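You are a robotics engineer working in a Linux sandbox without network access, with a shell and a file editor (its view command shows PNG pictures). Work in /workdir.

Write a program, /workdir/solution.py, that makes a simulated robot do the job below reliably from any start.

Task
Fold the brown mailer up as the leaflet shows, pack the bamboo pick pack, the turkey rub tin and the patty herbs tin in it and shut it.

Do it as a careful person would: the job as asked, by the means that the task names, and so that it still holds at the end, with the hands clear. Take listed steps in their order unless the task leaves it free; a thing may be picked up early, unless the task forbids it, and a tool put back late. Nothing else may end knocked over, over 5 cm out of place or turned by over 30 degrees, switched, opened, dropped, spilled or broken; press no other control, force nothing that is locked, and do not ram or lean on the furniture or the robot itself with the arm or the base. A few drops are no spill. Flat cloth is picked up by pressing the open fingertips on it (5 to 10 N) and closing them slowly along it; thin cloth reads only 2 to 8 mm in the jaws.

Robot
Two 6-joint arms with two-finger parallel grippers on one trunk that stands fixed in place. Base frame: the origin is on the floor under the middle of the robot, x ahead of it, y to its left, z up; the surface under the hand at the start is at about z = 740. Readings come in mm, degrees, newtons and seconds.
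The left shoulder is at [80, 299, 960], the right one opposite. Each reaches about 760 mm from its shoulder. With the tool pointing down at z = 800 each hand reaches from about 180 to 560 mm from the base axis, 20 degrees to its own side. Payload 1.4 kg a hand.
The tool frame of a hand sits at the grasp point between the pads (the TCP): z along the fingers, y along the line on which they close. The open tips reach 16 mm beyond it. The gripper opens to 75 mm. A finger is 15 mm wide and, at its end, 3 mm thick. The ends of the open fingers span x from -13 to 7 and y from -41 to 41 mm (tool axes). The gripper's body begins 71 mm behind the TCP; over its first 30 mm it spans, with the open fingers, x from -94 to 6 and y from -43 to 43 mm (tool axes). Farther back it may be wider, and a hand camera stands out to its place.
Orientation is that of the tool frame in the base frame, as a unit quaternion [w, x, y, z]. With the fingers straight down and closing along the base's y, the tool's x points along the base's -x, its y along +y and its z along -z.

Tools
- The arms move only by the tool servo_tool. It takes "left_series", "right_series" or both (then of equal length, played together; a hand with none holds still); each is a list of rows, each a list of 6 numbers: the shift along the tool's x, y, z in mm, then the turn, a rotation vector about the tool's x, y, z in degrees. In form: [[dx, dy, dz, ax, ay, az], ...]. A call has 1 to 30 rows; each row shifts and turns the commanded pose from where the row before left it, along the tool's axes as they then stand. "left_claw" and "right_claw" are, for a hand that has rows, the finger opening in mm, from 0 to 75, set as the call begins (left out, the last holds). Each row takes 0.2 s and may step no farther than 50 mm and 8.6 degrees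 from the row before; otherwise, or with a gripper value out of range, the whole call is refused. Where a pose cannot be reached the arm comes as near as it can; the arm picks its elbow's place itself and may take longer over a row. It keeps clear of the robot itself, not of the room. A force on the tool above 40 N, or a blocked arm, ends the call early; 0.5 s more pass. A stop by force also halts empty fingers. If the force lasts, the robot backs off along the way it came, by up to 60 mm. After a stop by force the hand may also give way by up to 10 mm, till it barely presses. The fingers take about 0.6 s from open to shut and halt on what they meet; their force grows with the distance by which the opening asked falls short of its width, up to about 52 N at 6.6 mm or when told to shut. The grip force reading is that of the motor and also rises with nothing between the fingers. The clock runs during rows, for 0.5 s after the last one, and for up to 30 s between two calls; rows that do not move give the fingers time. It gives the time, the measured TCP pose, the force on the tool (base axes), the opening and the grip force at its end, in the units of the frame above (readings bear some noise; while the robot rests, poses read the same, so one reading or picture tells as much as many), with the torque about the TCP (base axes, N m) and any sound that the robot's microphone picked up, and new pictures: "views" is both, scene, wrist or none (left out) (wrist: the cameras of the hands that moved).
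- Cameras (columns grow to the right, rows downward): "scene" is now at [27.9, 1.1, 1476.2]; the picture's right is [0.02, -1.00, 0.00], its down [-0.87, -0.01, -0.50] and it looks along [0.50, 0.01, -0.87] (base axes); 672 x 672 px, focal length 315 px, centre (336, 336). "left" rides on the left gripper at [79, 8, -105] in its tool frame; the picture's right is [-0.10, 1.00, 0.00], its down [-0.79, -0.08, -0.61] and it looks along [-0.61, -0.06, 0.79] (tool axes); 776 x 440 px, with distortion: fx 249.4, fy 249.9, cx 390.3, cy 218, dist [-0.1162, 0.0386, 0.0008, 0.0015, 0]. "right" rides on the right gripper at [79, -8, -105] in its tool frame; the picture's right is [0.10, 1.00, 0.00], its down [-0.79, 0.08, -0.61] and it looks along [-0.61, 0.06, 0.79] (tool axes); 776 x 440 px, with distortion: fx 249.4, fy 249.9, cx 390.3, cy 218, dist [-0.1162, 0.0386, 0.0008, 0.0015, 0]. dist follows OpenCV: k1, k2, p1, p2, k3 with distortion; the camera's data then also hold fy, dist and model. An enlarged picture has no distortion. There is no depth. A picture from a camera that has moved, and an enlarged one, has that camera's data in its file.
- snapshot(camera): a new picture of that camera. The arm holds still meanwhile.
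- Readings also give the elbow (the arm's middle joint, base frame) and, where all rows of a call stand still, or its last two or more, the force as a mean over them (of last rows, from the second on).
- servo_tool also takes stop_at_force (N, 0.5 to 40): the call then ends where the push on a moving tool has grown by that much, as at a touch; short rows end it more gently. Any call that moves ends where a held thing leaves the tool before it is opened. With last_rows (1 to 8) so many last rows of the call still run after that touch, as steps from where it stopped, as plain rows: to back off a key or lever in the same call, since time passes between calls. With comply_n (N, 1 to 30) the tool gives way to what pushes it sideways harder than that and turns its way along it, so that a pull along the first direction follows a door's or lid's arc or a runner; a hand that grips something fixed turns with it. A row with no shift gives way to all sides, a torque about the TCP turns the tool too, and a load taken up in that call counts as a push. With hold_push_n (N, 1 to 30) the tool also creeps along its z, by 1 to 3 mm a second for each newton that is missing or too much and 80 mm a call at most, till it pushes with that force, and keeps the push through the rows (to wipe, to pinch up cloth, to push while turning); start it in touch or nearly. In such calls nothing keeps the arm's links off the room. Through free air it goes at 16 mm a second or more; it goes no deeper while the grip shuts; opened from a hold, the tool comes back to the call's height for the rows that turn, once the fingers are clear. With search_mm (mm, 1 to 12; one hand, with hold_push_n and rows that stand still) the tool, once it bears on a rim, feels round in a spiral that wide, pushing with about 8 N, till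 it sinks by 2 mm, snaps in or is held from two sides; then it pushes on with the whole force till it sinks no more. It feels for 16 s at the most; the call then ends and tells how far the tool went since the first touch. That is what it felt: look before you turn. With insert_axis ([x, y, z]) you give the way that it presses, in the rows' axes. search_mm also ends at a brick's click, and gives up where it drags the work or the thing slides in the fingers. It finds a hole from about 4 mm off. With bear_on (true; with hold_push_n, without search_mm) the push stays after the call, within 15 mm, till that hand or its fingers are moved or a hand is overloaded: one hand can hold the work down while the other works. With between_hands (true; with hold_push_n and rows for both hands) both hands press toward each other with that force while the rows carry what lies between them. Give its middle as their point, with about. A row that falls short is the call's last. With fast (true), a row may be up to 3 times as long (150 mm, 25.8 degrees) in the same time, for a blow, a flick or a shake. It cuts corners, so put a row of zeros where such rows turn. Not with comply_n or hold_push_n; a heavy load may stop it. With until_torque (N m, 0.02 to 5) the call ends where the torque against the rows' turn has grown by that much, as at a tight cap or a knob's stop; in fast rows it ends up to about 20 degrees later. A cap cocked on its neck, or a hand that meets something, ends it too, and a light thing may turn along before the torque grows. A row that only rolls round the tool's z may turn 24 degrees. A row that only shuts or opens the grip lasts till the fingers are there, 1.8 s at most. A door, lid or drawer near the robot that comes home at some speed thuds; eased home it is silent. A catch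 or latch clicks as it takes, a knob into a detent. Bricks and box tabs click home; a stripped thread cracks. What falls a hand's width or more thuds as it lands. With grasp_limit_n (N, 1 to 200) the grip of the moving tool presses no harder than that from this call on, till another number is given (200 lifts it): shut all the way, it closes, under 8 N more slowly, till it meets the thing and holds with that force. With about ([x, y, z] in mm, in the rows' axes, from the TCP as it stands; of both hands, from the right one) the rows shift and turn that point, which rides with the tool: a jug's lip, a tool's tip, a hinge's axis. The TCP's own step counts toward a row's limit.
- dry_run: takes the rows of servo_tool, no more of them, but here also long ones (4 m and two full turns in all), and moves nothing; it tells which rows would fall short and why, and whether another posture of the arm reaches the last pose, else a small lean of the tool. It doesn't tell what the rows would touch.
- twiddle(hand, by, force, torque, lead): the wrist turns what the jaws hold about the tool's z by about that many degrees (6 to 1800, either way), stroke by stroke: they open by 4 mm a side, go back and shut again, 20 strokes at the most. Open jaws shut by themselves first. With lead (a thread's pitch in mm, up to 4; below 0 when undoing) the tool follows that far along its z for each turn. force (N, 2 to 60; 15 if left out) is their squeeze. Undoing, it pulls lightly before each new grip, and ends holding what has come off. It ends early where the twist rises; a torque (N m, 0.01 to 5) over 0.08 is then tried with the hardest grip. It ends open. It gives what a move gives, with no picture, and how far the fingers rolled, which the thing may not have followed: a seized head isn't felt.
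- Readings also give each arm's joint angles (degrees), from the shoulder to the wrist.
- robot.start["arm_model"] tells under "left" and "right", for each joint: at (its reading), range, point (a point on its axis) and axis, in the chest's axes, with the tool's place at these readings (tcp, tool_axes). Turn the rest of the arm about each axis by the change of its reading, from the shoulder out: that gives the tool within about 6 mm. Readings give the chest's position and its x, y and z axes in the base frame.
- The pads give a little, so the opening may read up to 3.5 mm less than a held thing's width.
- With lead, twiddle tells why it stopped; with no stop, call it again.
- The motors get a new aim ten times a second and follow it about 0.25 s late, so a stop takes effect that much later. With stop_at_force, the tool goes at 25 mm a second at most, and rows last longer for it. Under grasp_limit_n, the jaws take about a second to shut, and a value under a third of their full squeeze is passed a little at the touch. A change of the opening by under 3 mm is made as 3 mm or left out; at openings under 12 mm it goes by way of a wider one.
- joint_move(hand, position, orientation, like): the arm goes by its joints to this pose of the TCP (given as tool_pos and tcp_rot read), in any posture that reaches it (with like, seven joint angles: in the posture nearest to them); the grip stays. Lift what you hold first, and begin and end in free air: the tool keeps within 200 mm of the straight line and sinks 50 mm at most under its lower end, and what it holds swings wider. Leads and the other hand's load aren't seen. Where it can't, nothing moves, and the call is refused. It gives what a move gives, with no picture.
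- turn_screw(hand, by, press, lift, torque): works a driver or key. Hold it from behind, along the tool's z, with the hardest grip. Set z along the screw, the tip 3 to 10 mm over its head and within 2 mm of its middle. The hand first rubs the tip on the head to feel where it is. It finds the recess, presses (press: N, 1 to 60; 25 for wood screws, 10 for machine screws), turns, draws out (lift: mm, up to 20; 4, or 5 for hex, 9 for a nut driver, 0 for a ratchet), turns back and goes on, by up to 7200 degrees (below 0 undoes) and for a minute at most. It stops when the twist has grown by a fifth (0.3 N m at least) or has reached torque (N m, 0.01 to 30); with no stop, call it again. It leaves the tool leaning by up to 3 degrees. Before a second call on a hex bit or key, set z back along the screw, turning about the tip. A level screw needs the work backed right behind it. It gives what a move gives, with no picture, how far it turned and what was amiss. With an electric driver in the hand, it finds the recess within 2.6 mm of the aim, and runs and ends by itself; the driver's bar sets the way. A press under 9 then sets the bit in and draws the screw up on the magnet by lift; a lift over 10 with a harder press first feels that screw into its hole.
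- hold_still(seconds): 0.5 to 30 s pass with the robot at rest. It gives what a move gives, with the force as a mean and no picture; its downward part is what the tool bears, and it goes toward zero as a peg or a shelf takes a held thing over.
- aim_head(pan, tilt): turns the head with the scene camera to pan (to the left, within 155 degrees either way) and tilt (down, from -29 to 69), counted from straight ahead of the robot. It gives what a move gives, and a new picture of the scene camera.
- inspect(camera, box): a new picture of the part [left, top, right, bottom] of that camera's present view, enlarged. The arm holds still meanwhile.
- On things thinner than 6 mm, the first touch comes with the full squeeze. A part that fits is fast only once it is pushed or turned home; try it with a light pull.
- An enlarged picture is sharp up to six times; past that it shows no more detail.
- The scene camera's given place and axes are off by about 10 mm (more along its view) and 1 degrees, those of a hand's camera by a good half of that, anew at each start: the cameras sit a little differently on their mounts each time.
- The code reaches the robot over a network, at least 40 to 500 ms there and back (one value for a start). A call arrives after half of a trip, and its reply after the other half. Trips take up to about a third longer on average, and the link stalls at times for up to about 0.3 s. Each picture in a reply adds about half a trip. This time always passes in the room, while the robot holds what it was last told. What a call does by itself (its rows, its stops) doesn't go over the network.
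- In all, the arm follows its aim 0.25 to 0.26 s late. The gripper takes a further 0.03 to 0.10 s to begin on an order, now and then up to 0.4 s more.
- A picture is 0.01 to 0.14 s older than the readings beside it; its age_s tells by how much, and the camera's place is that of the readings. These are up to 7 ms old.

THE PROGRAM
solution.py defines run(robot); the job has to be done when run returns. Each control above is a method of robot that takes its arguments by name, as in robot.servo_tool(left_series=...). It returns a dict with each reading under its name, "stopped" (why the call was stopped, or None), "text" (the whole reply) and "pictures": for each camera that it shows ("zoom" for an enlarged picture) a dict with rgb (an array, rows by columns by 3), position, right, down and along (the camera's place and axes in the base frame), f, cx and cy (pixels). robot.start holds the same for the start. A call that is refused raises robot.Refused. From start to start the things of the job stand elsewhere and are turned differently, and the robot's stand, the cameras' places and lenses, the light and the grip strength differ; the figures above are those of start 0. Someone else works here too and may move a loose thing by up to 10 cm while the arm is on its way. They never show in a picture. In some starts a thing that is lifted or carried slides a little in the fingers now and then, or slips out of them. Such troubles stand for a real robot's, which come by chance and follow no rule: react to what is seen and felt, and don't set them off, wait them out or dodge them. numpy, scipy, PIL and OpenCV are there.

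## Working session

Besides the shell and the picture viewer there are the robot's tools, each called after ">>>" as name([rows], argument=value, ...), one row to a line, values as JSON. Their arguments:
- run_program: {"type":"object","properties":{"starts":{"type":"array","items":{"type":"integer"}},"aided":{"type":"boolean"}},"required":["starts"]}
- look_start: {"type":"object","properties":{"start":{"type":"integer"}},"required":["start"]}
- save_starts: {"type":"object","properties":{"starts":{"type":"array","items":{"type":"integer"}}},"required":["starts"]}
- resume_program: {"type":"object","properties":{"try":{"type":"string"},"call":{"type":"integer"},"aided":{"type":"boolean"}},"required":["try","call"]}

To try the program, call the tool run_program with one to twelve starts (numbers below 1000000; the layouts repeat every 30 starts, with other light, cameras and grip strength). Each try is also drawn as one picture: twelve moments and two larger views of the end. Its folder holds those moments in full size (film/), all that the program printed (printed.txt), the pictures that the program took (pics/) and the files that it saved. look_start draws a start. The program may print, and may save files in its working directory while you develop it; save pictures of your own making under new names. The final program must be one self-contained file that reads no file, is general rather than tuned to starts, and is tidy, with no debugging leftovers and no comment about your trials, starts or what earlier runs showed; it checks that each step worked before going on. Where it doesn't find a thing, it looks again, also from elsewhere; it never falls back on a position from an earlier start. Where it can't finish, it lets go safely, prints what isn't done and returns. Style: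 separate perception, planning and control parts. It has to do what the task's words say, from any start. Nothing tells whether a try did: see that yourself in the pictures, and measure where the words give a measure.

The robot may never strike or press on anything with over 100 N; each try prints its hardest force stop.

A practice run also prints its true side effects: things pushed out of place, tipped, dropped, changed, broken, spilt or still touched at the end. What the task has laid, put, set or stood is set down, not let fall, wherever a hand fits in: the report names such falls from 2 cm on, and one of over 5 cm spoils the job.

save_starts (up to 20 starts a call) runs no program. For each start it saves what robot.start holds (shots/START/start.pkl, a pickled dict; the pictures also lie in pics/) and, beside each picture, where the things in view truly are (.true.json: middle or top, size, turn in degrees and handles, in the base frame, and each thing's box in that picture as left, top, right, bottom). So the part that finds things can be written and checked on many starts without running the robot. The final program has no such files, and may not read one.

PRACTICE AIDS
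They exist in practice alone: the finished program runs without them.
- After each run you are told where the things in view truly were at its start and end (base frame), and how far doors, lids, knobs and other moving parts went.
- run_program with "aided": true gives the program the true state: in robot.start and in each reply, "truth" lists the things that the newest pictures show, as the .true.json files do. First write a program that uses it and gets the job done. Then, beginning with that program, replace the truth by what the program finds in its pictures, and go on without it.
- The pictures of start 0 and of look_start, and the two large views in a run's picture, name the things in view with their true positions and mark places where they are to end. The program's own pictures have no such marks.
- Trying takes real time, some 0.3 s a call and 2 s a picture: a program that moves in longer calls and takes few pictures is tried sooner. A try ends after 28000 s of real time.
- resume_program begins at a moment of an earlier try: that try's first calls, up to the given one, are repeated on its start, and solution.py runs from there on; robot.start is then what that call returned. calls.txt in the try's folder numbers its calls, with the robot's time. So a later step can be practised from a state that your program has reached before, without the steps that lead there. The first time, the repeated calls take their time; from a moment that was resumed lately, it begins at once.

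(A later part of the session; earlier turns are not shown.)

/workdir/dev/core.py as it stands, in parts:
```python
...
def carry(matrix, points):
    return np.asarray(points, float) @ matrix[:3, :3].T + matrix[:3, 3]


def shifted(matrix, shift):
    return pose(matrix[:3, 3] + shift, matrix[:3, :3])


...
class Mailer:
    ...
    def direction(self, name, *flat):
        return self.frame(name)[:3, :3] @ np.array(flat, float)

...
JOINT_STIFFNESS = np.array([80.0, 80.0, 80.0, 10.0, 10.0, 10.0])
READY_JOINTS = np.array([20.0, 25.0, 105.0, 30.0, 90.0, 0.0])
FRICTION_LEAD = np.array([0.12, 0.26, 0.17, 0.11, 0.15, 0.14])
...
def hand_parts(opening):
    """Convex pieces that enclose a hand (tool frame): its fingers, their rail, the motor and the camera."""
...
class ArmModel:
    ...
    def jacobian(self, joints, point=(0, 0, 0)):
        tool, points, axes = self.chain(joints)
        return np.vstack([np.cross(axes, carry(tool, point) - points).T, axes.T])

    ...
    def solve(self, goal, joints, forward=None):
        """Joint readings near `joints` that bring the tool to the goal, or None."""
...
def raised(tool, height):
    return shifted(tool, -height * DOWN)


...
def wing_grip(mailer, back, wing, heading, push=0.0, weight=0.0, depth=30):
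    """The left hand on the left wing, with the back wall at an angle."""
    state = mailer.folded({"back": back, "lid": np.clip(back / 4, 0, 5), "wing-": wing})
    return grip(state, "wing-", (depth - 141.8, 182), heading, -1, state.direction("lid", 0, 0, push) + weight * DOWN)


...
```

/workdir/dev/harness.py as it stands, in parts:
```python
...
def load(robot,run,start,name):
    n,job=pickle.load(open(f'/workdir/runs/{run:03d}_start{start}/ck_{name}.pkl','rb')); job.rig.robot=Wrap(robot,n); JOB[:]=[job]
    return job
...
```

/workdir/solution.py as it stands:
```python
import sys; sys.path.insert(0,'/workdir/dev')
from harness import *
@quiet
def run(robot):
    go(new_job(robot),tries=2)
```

```bash
cd /workdir && sed -n '1,/=== 3/p' runs/061_start0/log.txt | grep -v "hover\|park" | cut -c1-170 | sed -n 20,100p
```

```text
43 stow>slide:1779  l<1,-0,1|-0,-0,-5|0.0> 
44 stow>slide:1780  l<-7,-5,1|-0,-0,-2|0.0> [405,183,162] bam(307,-386,749) tur(460,465,750) pat(327,393,750) 
45 stow>slide:1787  l<-6,-5,1|0,0,-2|0.0> 
46 stow>slide:1787  l<-7,-4,1|1,1,-2|0.0> 
47 stow>slide:1787  l<-6,-5,1|1,1,-2|0.0> 
48 stow>slide:1787  l<-5,-3,1|1,1,-3|0.0> [405,183,162] bam(307,-386,749) tur(460,465,750) pat(326,392,750) 
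49 stow>slide:1787  l<-4,-2,1|2,1,-3|0.0> 
50 stow>slide:1789  l<-1,-0,-1|0,0,1|0.0> 
58 LOOK make_room:1909 [406.8 176.9] 161.5   | off 0 a0.91  t=81 real=77
59 make_room>slide:1778  l<0,-0,-0|0,-0,0|0.0> r<3,-1,1|-0,-0,-1|0.0> 
60 make_room>slide:1779  l<1,-0,1|-0,-0,-4|0.0> r<4,-1,2|-1,-0,-5|0.0> 
61 make_room>slide:1780  l<-5,4,2|1,1,-4|0.0> r<-1,1,2|-1,1,-4|0.0> [386,96,-175] bam(307,-386,749) tur(460,465,750) pat(326,392,750) 
62 make_room>slide:1787  l<-5,4,2|1,1,-4|0.0> r<-1,1,2|-1,1,-4|0.0> 
63 make_room>slide:1787  l<-5,4,2|1,1,-4|0.0> r<-1,1,2|-1,1,-5|0.0> 
64 make_room>slide:1787  l<-5,3,2|2,0,-4|0.0> r<-1,1,2|-1,1,-4|0.0> 
65 make_room>slide:1787  l<-3,3,2|2,0,-4|0.0> r<-1,0,2|-1,1,-4|0.0> 
66 make_room>slide:1789  l<-0,-2,-0|0,0,0|0.0> r<1,-0,-2|0,1,1|0.0> 
73 LOOK make_room:1909 [386.7  89.6] -176.3   | off 1 a0.87  t=101 real=103
74 make_room>slide:1778  l<0,-0,1|0,-0,-1|0.0> r<2,-1,-1|0,0,0|0.0> 
75 make_room>slide:1779  l<1,-0,2|-0,0,-4|0.0> r<2,-1,2|-0,-0,-5|0.0> 
76 make_room>slide:1780  l<-5,5,3|2,1,-4|0.0> r<-2,2,2|-2,1,-4|0.0> [380,67,-163] bam(307,-386,749) tur(460,465,750) pat(326,392,750) 
77 make_room>slide:1787  l<-4,5,2|2,0,-4|0.0> r<-1,0,2|-2,0,-4|0.0> 
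78 make_room>slide:1787  l<-3,4,2|3,-0,-4|0.0> r<-1,1,2|-2,0,-5|0.0> 
79 make_room>slide:1787  l<-2,4,2|3,-0,-4|0.0> r<-1,0,2|-2,0,-5|0.0> 
80 make_room>slide:1789  l<-1,-1,-1|0,0,1|0.0> r<1,-0,-1|-0,0,0|0.0> 
87 LOOK make_room:1909 [379.9  60.9] -163.9   | off 1 a0.88  t=118 real=125
88 make_room>slide:1778  l<1,1,0|-0,0,-0|0.0> r<2,0,-1|-0,0,0|0.0> 
89 make_room>slide:1779  l<0,0,2|-0,0,-5|0.0> r<2,-1,2|-0,0,-5|0.0> 
90 make_room>slide:1780  l<-6,5,2|2,0,-4|0.0> r<4,-2,2|-3,1,-5|0.0> [376,57,-155] bam(307,-386,749) tur(460,465,750) pat(326,392,750) 
91 make_room>slide:1787  l<-1,4,2|3,-0,-4|0.0> r<-4,-0,2|-2,0,-4|0.0> [374,57,-155] bam(307,-386,749) tur(460,465,750) pat(326,392,750) 
92 make_room>slide:1789  l<0,-2,-2|0,-0,1|0.0> r<1,-1,-1|-0,0,1|0.0> 
99 LOOK make_room:1909 [373.8  51.7] -155.7   | off 1 a0.89  t=134 real=145
100 make_room>slide:1778  l<2,1,1|-0,-0,-0|0.0> r<1,-0,-1|0,0,0|0.0> 
101 make_room>slide:1779  l<2,0,2|-0,0,-5|0.0> r<1,-1,2|-0,0,-5|0.0> 
102 make_room>slide:1780  l<-2,4,2|2,-1,-4|0.0> r<3,-2,2|-2,1,-5|0.0> [366,53,-149] bam(307,-386,749) tur(460,465,750) pat(326,392,750) 
103 make_room>slide:1789  l<-0,-3,-0|0,0,0|0.0> r<2,-1,-1|0,0,1|0.0> 
110 LOOK make_room:1909 [365.9  47.3] -149.7   | off 1 a0.90  t=149 real=163
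111 make_room>slide:1778  l<2,0,1|-0,-0,-0|0.0> r<2,-1,0|0,0,-0|0.0> 
112 make_room>slide:1779  l<4,0,2|-0,0,-5|0.0> r<2,-1,2|-0,0,-5|0.0> 
113 make_room>slide:1780  l<-3,4,3|2,-0,-5|0.0> r<10,-7,2|-4,1,-6|0.0> [366,47,-135] bam(307,-386,749) tur(460,465,750) pat(326,392,750) 
114 make_room>slide:1787  l<-0,3,2|2,-1,-4|0.0> r<-13,3,2|-1,0,-2|0.0> 
115 make_room>slide:1787  l<0,2,2|2,-1,-5|0.0> r<-12,2,2|0,0,-2|0.0> 
116 make_room>slide:1787  l<1,2,2|2,-1,-5|0.0> r<-12,0,2|2,0,-2|0.0> [365,47,-135] bam(307,-386,749) tur(460,465,750) pat(326,392,750) 
117 make_room>slide:1787  l<1,2,2|2,-1,-5|0.0> r<-11,0,1|2,0,-2|0.0> 
118 make_room>slide:1787  l<1,1,2|2,-1,-5|0.0> r<-8,2,1|3,0,-2|0.0> [364,47,-135] bam(307,-386,749) tur(460,465,750) pat(326,392,750) 
119 make_room>slide:1789  l<-1,-1,0|0,0,-0|0.0> r<1,1,-2|0,0,1|0.0> 
126 LOOK make_room:1909 [363.4  41.2] -136.4   | off 1 a0.92  t=168 real=189
127 make_room>slide:1778  l<0,-2,-0|-0,0,-0|0.0> r<2,-2,-1|0,0,1|0.0> 
128 make_room>slide:1779  l<-0,-2,2|-0,1,-5|0.0> r<2,-3,2|-0,0,-5|0.0> 
129 make_room>slide:1780  l<-1,6,3|2,-1,-4|0.0> r<6,-7,2|-3,2,-6|0.0> [362,38,-124] bam(307,-386,749) tur(460,465,750) pat(326,392,750) 
130 make_room>slide:1787  l<-0,5,2|2,-1,-4|0.0> r<-10,4,3|-1,1,-3|0.0> 
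131 make_room>slide:1787  l<1,4,2|2,-2,-4|0.0> r<-11,4,2|0,0,-2|0.0> 
132 make_room>slide:1787  l<1,2,2|2,-2,-5|0.0> r<-10,4,2|1,-0,-2|0.0> 
133 make_room>slide:1787  l<1,2,2|2,-2,-5|0.0> r<-9,3,2|2,-0,-2|0.0> [361,38,-124] bam(307,-386,749) tur(460,465,750) pat(326,392,750) 
134 make_room>slide:1787  l<1,1,2|1,-2,-5|0.0> r<-8,3,1|3,-0,-2|0.0> 
135 make_room>slide:1789  l<-2,-0,1|0,0,-0|0.0> r<1,-0,-1|0,0,0|0.0> [360,38,-124] bam(307,-386,749) tur(460,465,750) pat(326,392,750) 
142 LOOK make_room:1909 [359.3  32.4] -125.0   | off 1 a0.94  t=187 real=213
143 make_room>slide:1778  l<-1,-2,-0|-0,-0,0|0.0> r<1,-3,-0|0,0,0|0.0> 
144 make_room>slide:1779  l<1,-2,2|-0,0,-5|0.0> r<2,-3,2|-0,0,-5|0.0> 
145 make_room>slide:1780  l<-3,6,2|2,-2,-4|0.0> r<-5,2,3|-1,1,-4|0.0> [351,28,-112] bam(307,-386,749) tur(460,465,750) pat(326,392,750) 
146 make_room>slide:1787  l<-1,3,2|2,-2,-5|0.0> r<-6,3,2|0,1,-3|0.0> [350,28,-112] bam(307,-386,749) tur(460,465,750) pat(326,392,750) 
147 make_room>slide:1787  l<0,1,2|2,-2,-4|0.0> r<-6,3,2|1,0,-3|0.0> 
148 make_room>slide:1787  l<0,1,2|2,-2,-4|0.0> r<-6,2,2|1,0,-3|0.0> 
149 make_room>slide:1787  l<1,-1,2|1,-2,-5|0.0> r<-6,2,2|2,0,-3|0.0> 
150 make_room>slide:1787  l<1,-0,2|1,-2,-5|0.0> r<-5,2,2|2,-0,-3|0.0> 
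151 make_room>slide:1789  l<-2,-1,-1|0,-0,1|0.0> r<2,-1,-2|0,-0,1|0.0> 
158 LOOK make_room:1909 [348.9  22.2] -112.9   | off 1 a0.93  t=206 real=238
159 make_room>slide:1778  l<0,-0,2|-0,1,-1|0.0> r<-1,-2,-1|0,0,1|0.0> 
160 make_room>slide:1779  l<-1,0,-1|-0,0,-3|0.0> r<0,-2,2|-0,0,-5|0.0> 
161 make_room>slide:1780  l<-3,3,1|1,-1,-4|0.0> r<-4,2,2|-0,1,-4|0.0> [332,11,-96] bam(307,-386,749) tur(460,465,750) pat(326,392,750) 
162 make_room>slide:1789  l<-3,0,-2|0,-0,1|0.0> r<1,-1,-1|0,0,0|0.0> [331,11,-96] bam(307,-386,749) tur(460,465,750) pat(326,392,750) 
169 LOOK make_room:1909 [330.1   5.4] -96.9   | off 1 a0.93  t=220 real=255
170 make_room>slide:1778  l<-0,0,0|-0,0,-0|0.0> r<0,-0,-1|0,-0,1|0.0> 
171 make_room>slide:1779  l<-1,-1,2|0,0,-5|0.0> r<1,-0,2|-0,0,-5|0.0> 
172 make_room>slide:1780  l<0,5,2|0,-2,-4|0.0> r<3,-5,2|-1,2,-6|0.0> [332,9,-94] bam(307,-386,749) tur(460,465,750) pat(326,392,750) 
173 make_room>slide:1787  l<-0,1,2|0,-2,-4|0.0> r<-5,10,3|-0,1,-3|0.0> [331,9,-93] bam(307,-386,749) tur(460,465,750) pat(326,392,750) 
174 make_room>slide:1787  l<-0,-0,2|0,-2,-5|0.0> r<-5,9,2|0,-0,-3|0.0> 
175 make_room>slide:1787  l<-0,-0,2|0,-2,-5|0.0> r<-5,9,2|1,-1,-3|0.0> 
176 make_room>slide:1787  l<-0,-0,2|0,-2,-5|0.0> r<-4,8,2|1,-2,-3|0.0> 
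177 make_room>slide:1787  l<-0,-0,2|0,-2,-5|0.0> r<-4,6,2|2,-2,-4|0.0> [330,9,-93] bam(307,-386,749) tur(460,465,750) pat(326,392,750) 
178 make_room>slide:1789  l<-1,1,-1|0,-0,1|0.0> r<1,-1,-1|-0,-0,0|0.0> [330,9,-94] bam(307,-386,749) tur(460,465,750) pat(326,392,750) 
```

```bash
cd /workdir && for r in 060_start0 060_start14 060_start16 061_start5 061_start8 061_start11; do echo $r; grep "LOOK make_room" runs/$r/log.txt | awk '{$1=$2=$3="";print}' | cut -c1-28 | tr '\n' ';'; echo; done; python3 tools/mock.py 0,5,8,11,14,16 0 2
```

```text
060_start0

060_start14

060_start16

061_start5
   [439.8 -31.1] -175.4 | of;   [425.1 24.8] -159.4 | off;   [409.1 34.9] -149.6 | off;   [393.9 33.9] -134.4 | off;   [387. 26.2] -120.0 | off ;   [352.9 4.3] -102.1 | off ;   [359.8 1.5] -97.6 | off 1;   [362.8 0.5] -95.6 | off 1;
061_start8
   [331.9 102.4] -101.3 | of;   [339.8 33.3] -95.6 | off ;
061_start11
   [446. 18.4] -72.9 | off 0;   [419.4 -0. ] -84.1 | off ;
0 114 s 59 calls cal12 i[ 325. -416.] i[325. 388.] B[349.  36.]-144 B[315.   0.]-90 B[330.   0.]-90
5 128 s 65 calls cal12 i[ 325. -416.] i[325. 388.] i[510. 388.] B[342.  31.]-134 B[315.   0.]-90 B[330.   0.]-90
8 81 s 43 calls cal13 i[ 455. -416.] B[330.   0.]-90
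11 102 s 55 calls cal13 i[510. 388.] i[ 455. -416.] i[376. 388.] B[420.  -0.]-90
14 104 s 53 calls cal12 i[510. 388.] i[426. 388.] i[ 455. -416.] B[425.   0.]-90
16 141 s 75 calls cal14 i[ 390. -416.] i[510. 388.] i[418. 388.] B[378. -43.]17 B[368. -36.]-37 B[320.   0.]-90 B[335.  -0.]-90
```

```bash
cd /workdir && for r in 060_start0 060_start16 061_start5; do echo $r; sed -n '/=== 2/,/=== 3/p' runs/$r/log.txt | grep "make_room>slide" | grep "\[" | cut -c1-110 | awk 'NR<=22'; done
```

```text
060_start0
53 make_room>slide:1448  l<-9,-11,3|2,2,-5|0.0> r<17,-9,2|-3,1,-6|0.0> [392,100,-173] bam(307,-386,749) tur(46
54 make_room>slide:1451  l<-16,-9,3|2,2,-4|0.0> r<23,-10,2|-3,2,-7|0.0> [389,91,-170] bam(307,-386,749) tur(46
62 make_room>slide:1448  l<-19,7,2|2,-1,-3|0.0> r<37,3,1|-5,-1,-11|0.0> [388,95,-166] bam(307,-386,749) tur(46
63 make_room>slide:1451  l<-18,7,2|2,-0,-3|0.0> r<46,2,1|-6,-0,-11|0.0> [396,104,-160] bam(307,-386,749) tur(4
64 make_room>slide:1451  l<-17,7,2|2,-0,-3|0.0> r<46,-0,1|-6,-0,-11|0.0> [398,106,-158] bam(307,-386,749) tur(
65 make_room>slide:1453  l<-1,-0,-1|0,-0,1|0.0> r<2,-2,-1|0,1,1|0.0> [399,107,-158] bam(307,-386,749) tur(460,
71 make_room>slide:1448  l<-19,9,2|3,-1,-3|0.0> r<-0,-10,2|-0,2,-6|0.0> [380,91,-150] bam(307,-386,749) tur(46
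72 make_room>slide:1451  l<-16,12,3|2,-1,-3|0.0> r<0,-15,2|-0,2,-5|0.0> [375,87,-148] bam(307,-386,749) tur(46
80 make_room>slide:1448  l<-15,11,2|3,-1,-3|0.0> r<22,-13,1|-3,2,-9|0.0> [364,79,-137] bam(307,-386,749) tur(4
81 make_room>slide:1451  l<-14,13,2|2,-1,-3|0.0> r<35,-22,1|-4,3,-10|0.0> [365,79,-134] bam(307,-386,749) tur(
89 make_room>slide:1448  l<-11,14,2|2,-1,-3|0.0> r<9,-14,2|-1,2,-8|0.0> [351,72,-125] bam(307,-386,749) tur(46
90 make_room>slide:1451  l<-10,16,2|2,-2,-3|0.0> r<15,-23,1|-2,3,-8|0.0> [350,71,-123] bam(307,-386,749) tur(4
91 make_room>slide:1451  l<-8,17,2|1,-2,-3|0.0> r<19,-27,2|-2,4,-9|0.0> [350,70,-122] bam(307,-386,749) tur(46
98 make_room>slide:1448  l<-11,13,2|2,-2,-4|0.0> r<-6,-10,2|1,2,-6|0.0> [332,43,-110] bam(307,-386,749) tur(46
99 make_room>slide:1451  l<-8,16,3|2,-2,-4|0.0> r<-8,-14,2|1,2,-6|0.0> [328,37,-107] bam(307,-386,749) tur(460
100 make_room>slide:1451  l<-5,16,2|1,-2,-3|0.0> r<-9,-15,2|1,3,-5|0.0> [327,36,-106] bam(307,-386,749) tur(46
107 make_room>slide:1448  l<-1,15,1|0,-2,-3|0.0> r<15,-16,1|-2,2,-9|0.0> [321,35,-102] bam(307,-386,749) tur(4
108 make_room>slide:1451  l<0,15,1|0,-2,-3|0.0> r<24,-24,1|-2,3,-10|0.0> [317,34,-97] bam(307,-386,749) tur(46
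109 make_room>slide:1451  l<0,14,1|0,-2,-3|0.0> r<29,-29,1|-3,3,-10|0.0> [318,34,-95] bam(307,-386,749) tur(46
118 make_room>slide:1451  l<1,17,2|0,-2,-4|0.0> r<17,-33,2|-1,4,-9|0.0> [318,33,-94] bam(307,-386,749) tur(460
127 make_room>slide:1451  l<1,16,2|0,-2,-4|0.0> r<18,-32,1|-2,3,-9|0.0> [318,33,-93] bam(307,-386,749) tur(460
320 make_room>slide:1453  l<-5,-1,-2|0,-1,2|0.0> r<2,-3,0|-0,0,-0|0.0> [319,33,-93] bam(307,-386,749) tur(460,
060_start16
79 make_room>slide:1448  l<-10,30,0|1,-5,-12|0.0> r<2,-14,1|0,2,-4|0.0> [504,-39,51] bam(384,-413,749) tur(505
80 make_room>slide:1451  l<-14,22,-0|2,-4,-9|0.0> r<5,-12,-0|-1,2,-3|0.0> [510,-52,40] bam(384,-413,749) tur(5
81 make_room>slide:1451  l<-17,13,-0|2,-3,-8|0.0> r<8,-10,-0|-1,2,-2|0.0> [510,-52,39] bam(384,-413,749) tur(5
88 make_room>slide:1448  l<-19,8,0|3,-2,-9|0.0> r<10,-10,2|-1,1,-4|0.0> [511,-55,31] bam(384,-413,749) tur(505
89 make_room>slide:1451  l<-27,8,-0|4,-2,-9|0.0> r<12,-9,1|-2,2,-2|0.0> [513,-58,27] bam(384,-413,749) tur(505
90 make_room>slide:1451  l<-31,6,-0|4,-2,-9|0.0> r<14,-6,1|-2,1,-3|0.0> [514,-58,26] bam(384,-413,749) tur(505
91 make_room>slide:1453  l<-1,-1,-3|0,1,1|0.0> r<-0,-2,-2|-0,0,1|0.0> [514,-59,25] bam(384,-413,749) tur(505,3
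97 make_room>slide:1448  l<-21,5,-0|4,-1,-9|0.0> r<16,-10,1|-2,2,-3|0.0> [513,-60,13] bam(384,-413,749) tur(50
98 make_room>slide:1451  l<-27,3,-0|4,-1,-9|0.0> r<16,-7,1|-2,1,-3|0.0> [515,-64,8] bam(384,-413,749) tur(505,
99 make_room>slide:1451  l<-31,-1,-1|5,-1,-9|0.0> r<16,-5,1|-2,1,-3|0.0> [515,-64,7] bam(384,-413,749) tur(505
106 make_room>slide:1448  l<-18,-7,-0|3,1,-8|0.0> r<15,-4,1|-2,1,-3|0.0> [506,-63,0] bam(384,-413,749) tur(505
107 make_room>slide:1451  l<-25,-13,0|4,1,-8|0.0> r<15,-2,2|-2,0,-3|0.0> [507,-62,-3] bam(384,-413,749) tur(50
108 make_room>slide:1451  l<-25,-16,-0|4,2,-8|0.0> r<11,-0,-0|-2,-0,-2|0.0> [508,-61,-4] bam(384,-413,749) tur
115 make_room>slide:1448  l<-13,-9,0|2,1,-7|0.0> r<15,0,1|-2,0,-3|0.0> [497,-61,-10] bam(384,-413,749) tur(505
116 make_room>slide:1451  l<-19,-15,-0|3,2,-8|0.0> r<14,2,2|-2,0,-3|0.0> [497,-61,-12] bam(384,-413,749) tur(5
117 make_room>slide:1451  l<-22,-20,-0|3,2,-8|0.0> r<12,4,1|-2,-0,-3|0.0> [498,-60,-13] bam(384,-413,749) tur(
118 make_room>slide:1453  l<1,-4,-3|-1,1,1|0.0> r<1,-0,-1|-0,0,1|0.0> [498,-61,-13] bam(384,-413,749) tur(505,
124 make_room>slide:1448  l<-10,-13,-0|2,2,-7|0.0> r<16,2,1|-2,-0,-3|0.0> [487,-59,-18] bam(384,-413,749) tur(
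125 make_room>slide:1451  l<-13,-21,-0|2,3,-7|0.0> r<15,5,1|-2,-1,-3|0.0> [487,-57,-21] bam(384,-413,749) tur(
126 make_room>slide:1451  l<-13,-21,0|3,3,-7|0.0> r<11,6,2|-2,-1,-3|0.0> [487,-56,-22] bam(384,-413,749) tur(5
133 make_room>slide:1448  l<-7,-14,-0|1,2,-6|0.0> r<14,4,1|-2,-0,-3|0.0> [476,-56,-26] bam(384,-413,749) tur(5
134 make_room>slide:1451  l<-11,-22,-0|1,3,-7|0.0> r<14,6,1|-2,-1,-3|0.0> [476,-53,-29] bam(384,-413,749) tur(
061_start5
87 make_room>slide:1780  l<0,-0,1|2,-1,-4|0.0> r<2,-3,2|-1,-1,-4|0.0> [424,15,-161] bam(314,-423,749) tur(517,
88 make_room>slide:1789  l<-0,-1,-1|0,-0,0|0.0> r<1,1,-1|0,0,0|0.0> [423,16,-161] bam(314,-423,749) tur(517,38
98 make_room>slide:1780  l<-5,4,1|2,-1,-3|0.0> r<-4,-3,3|-2,-0,-4|0.0> [410,26,-151] bam(314,-423,749) tur(517
99 make_room>slide:1787  l<-1,1,1|2,-1,-4|0.0> r<-6,-3,2|-0,0,-3|0.0> [408,26,-151] bam(314,-423,749) tur(517,
114 make_room>slide:1780  l<-3,6,2|2,-1,-3|0.0> r<-1,-5,3|-2,0,-5|0.0> [395,25,-136] bam(314,-423,749) tur(517
115 make_room>slide:1787  l<1,3,1|2,-1,-4|0.0> r<-7,-0,2|-0,0,-3|0.0> [393,26,-136] bam(314,-423,749) tur(517,
130 make_room>slide:1780  l<-2,5,1|2,-1,-4|0.0> r<-3,-2,2|-1,1,-4|0.0> [387,18,-122] bam(314,-423,749) tur(517
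131 make_room>slide:1787  l<1,3,1|1,-1,-4|0.0> r<-4,-1,2|-1,1,-4|0.0> [386,18,-121] bam(314,-423,749) tur(517,
142 make_room>slide:1780  l<-1,3,-0|1,-2,-3|0.0> r<-5,4,2|-0,1,-3|0.0> [355,-1,-105] bam(314,-423,749) tur(517
143 make_room>slide:1787  l<1,1,-0|1,-2,-3|0.0> r<-5,4,2|-0,1,-3|0.0> [353,-2,-104] bam(314,-423,749) tur(517,
147 make_room>slide:1787  l<2,-1,-0|0,-2,-3|0.0> r<-3,2,2|1,-0,-4|0.0> [352,-3,-104] bam(314,-423,749) tur(517
148 make_room>slide:1789  l<-2,-0,-4|0,-1,2|0.0> r<0,-1,0|0,0,-0|0.0> [351,-3,-104] bam(314,-423,749) tur(517,
158 make_room>slide:1780  l<3,2,0|-1,-1,-3|0.0> r<-2,4,3|-0,1,-4|0.0> [358,-6,-99] bam(314,-423,749) tur(517,3
169 make_room>slide:1780  l<2,2,1|-1,-1,-3|0.0> r<-4,5,4|-0,1,-4|0.0> [361,-7,-97] bam(314,-423,749) tur(517,3
185 make_room>slide:1780  l<1,2,1|-1,-1,-4|0.0> r<-3,1,3|-0,1,-4|0.0> [363,-8,-96] bam(314,-423,749) tur(517,3
```

View /workdir/runs/061_start0/film.png

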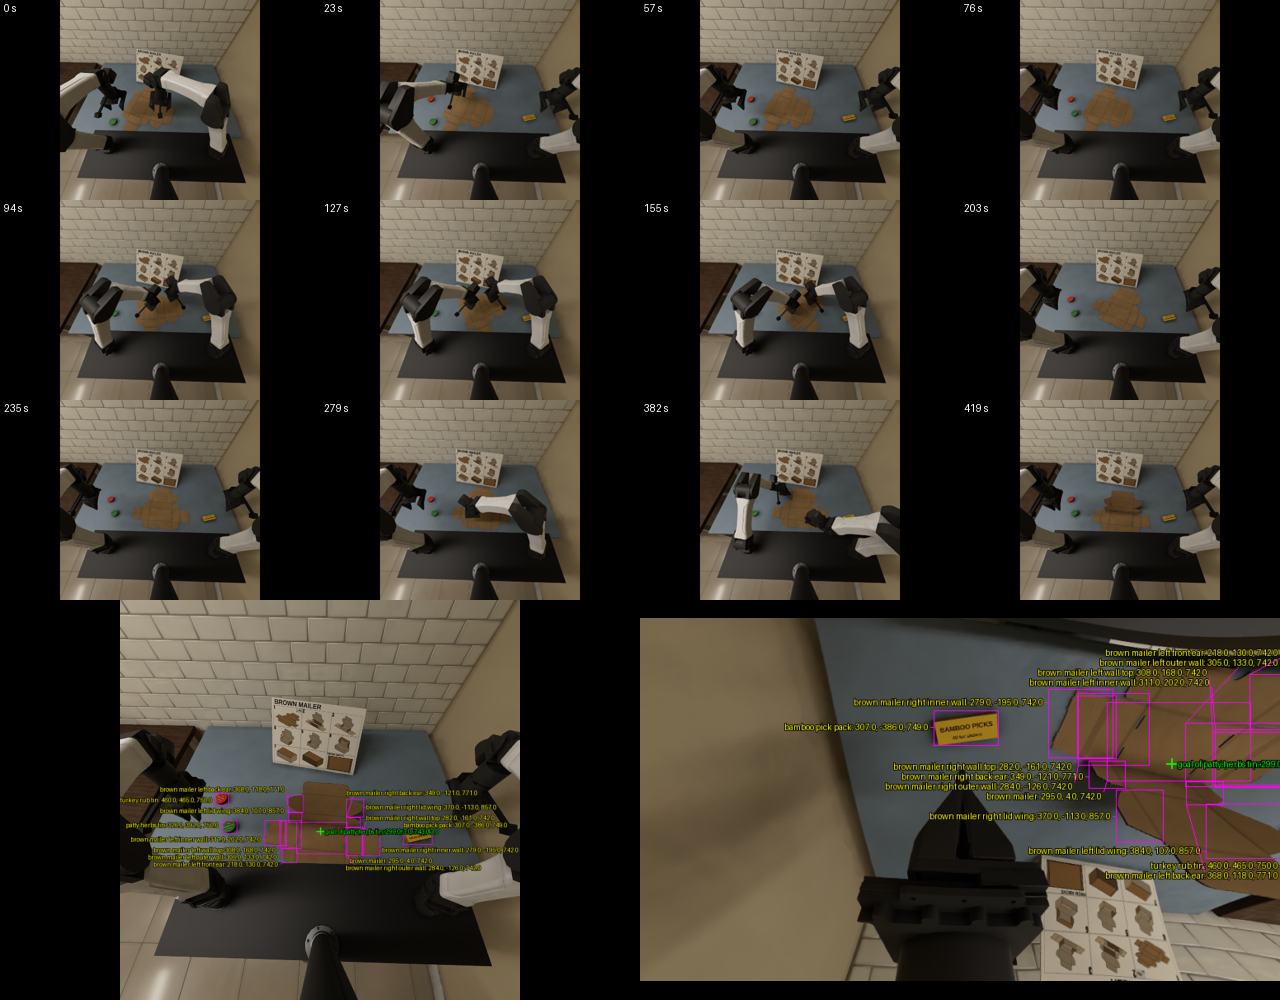

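```bash
cd /workdir && cat > /tmp/amp.py <<'E'
import sys,os,pickle,itertools; sys.path.insert(0,'/workdir/dev'); os.chdir('/tmp')
import harness; from core import *
del print
np.set_printoptions(precision=1,suppress=True,linewidth=200)
tau=JOINT_STIFFNESS*np.radians(FRICTION_LEAD)
def amp(arm,q):
    J=arm.jacobian(q).copy(); J[:3]/=1000
    return max(np.linalg.norm(np.linalg.solve(J.T,tau*np.array(s))[:3]) for s in itertools.product((-1,1),repeat=6))
for run,n in (('061_start0',249),('061_start11',152)):
    d=pickle.load(open(f'/workdir/runs/{run}/look_{n}.pkl','rb')); m=d['truth']; arm=d['arms']['left']
    sc=wing_grip(m,0,42,20,depth=26); out=m.direction('floor',-1,0,0)
    for t in (raised(shifted(sc.tool,45*out),8),shifted(sc.tool,28*out),sc.tool):
        q=arm.solve(t,READY_JOINTS); parts=[carry(t,p) for p in hand_parts(50)]
        print(run,q,round(amp(arm,q),1),[round(p[:,2].min()-740) for p in parts],'xmax',round(max(p[:,0].max() for p in parts)))
    print('right',amp(d['arms']['right'],d['joints']['right']))
E
python3 /tmp/amp.py; grep -n -B4 -A2 "!!" runs/060_start16/log.txt | cut -c1-200 | head -12; ls runs/061_start0 | grep -v "look_\|ck_"
```

```text
061_start0 [ 1.5 52.2 92.2  9.8 45.7 20.9] 2.8 [44, 4, 39, 89, 82, 59] xmax 592
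061_start0 [ 3.6 53.2 93.   6.2 46.7 23.6] 2.8 [36, -4, 31, 81, 74, 51] xmax 591
061_start0 [ 7.2 53.1 93.8  2.6 48.5 27.9] 2.8 [36, -4, 31, 81, 74, 51] xmax 589
right 2.688931865400324
061_start11 [-0.2 58.2 79.8  5.8 45.1 26.5] 3.2 [44, 4, 39, 89, 82, 59] xmax 644
061_start11 [ 1.7 59.4 79.8  3.2 46.2 28.7] 3.2 [36, -4, 31, 81, 74, 51] xmax 645
061_start11 [ 4.9 59.9 79.1  1.1 48.  32.1] 3.2 [36, -4, 31, 81, 74, 51] xmax 647
right 4.216436218430327
100-144 make_room>slide:1451  l<-17,-25,-0|4,3,-9|0.0> r<9,8,1|-2,-1,-3|0.0> 
101-145 make_room>slide:1453  l<0,-3,-5|-1,0,2|0.0> r<2,-1,-2|-0,-0,1|0.0> 
102-146 make_room>park:1420  l<2,-1,-3|-0,-0,2|0.0> r<-0,2,2|-0,-0,-2|0.0> 
103-149 make_room>hover:1459  l<-4,-5,-2|-1,-0,1|0.0> r<-0,1,-0|0,0,-0|0.0> 
104:  !! 150 servo_tool stopped in row 6 (right hand): the force on the tool passed its limit at 40 N (the readings are from after the stop); the commanded pose is now the measured one []
105-151 make_room>slide:1447  l<0,0,0|0,0,0|0.0> r<0,0,0|0,0,0|0.0> [469,-51,-55] bam(384,-413,749) tur(505,387,750) pat(409,389,750) 
106-Trying to lay the mailer ready: a move was cut short (stopped in row 6 (right hand): the force on the tool passed its limit at 40 N (the readings are from after the stop); the commanded pose is no
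calls.txt
film
film.png
log.txt
pics
printed.txt
solution.py
```

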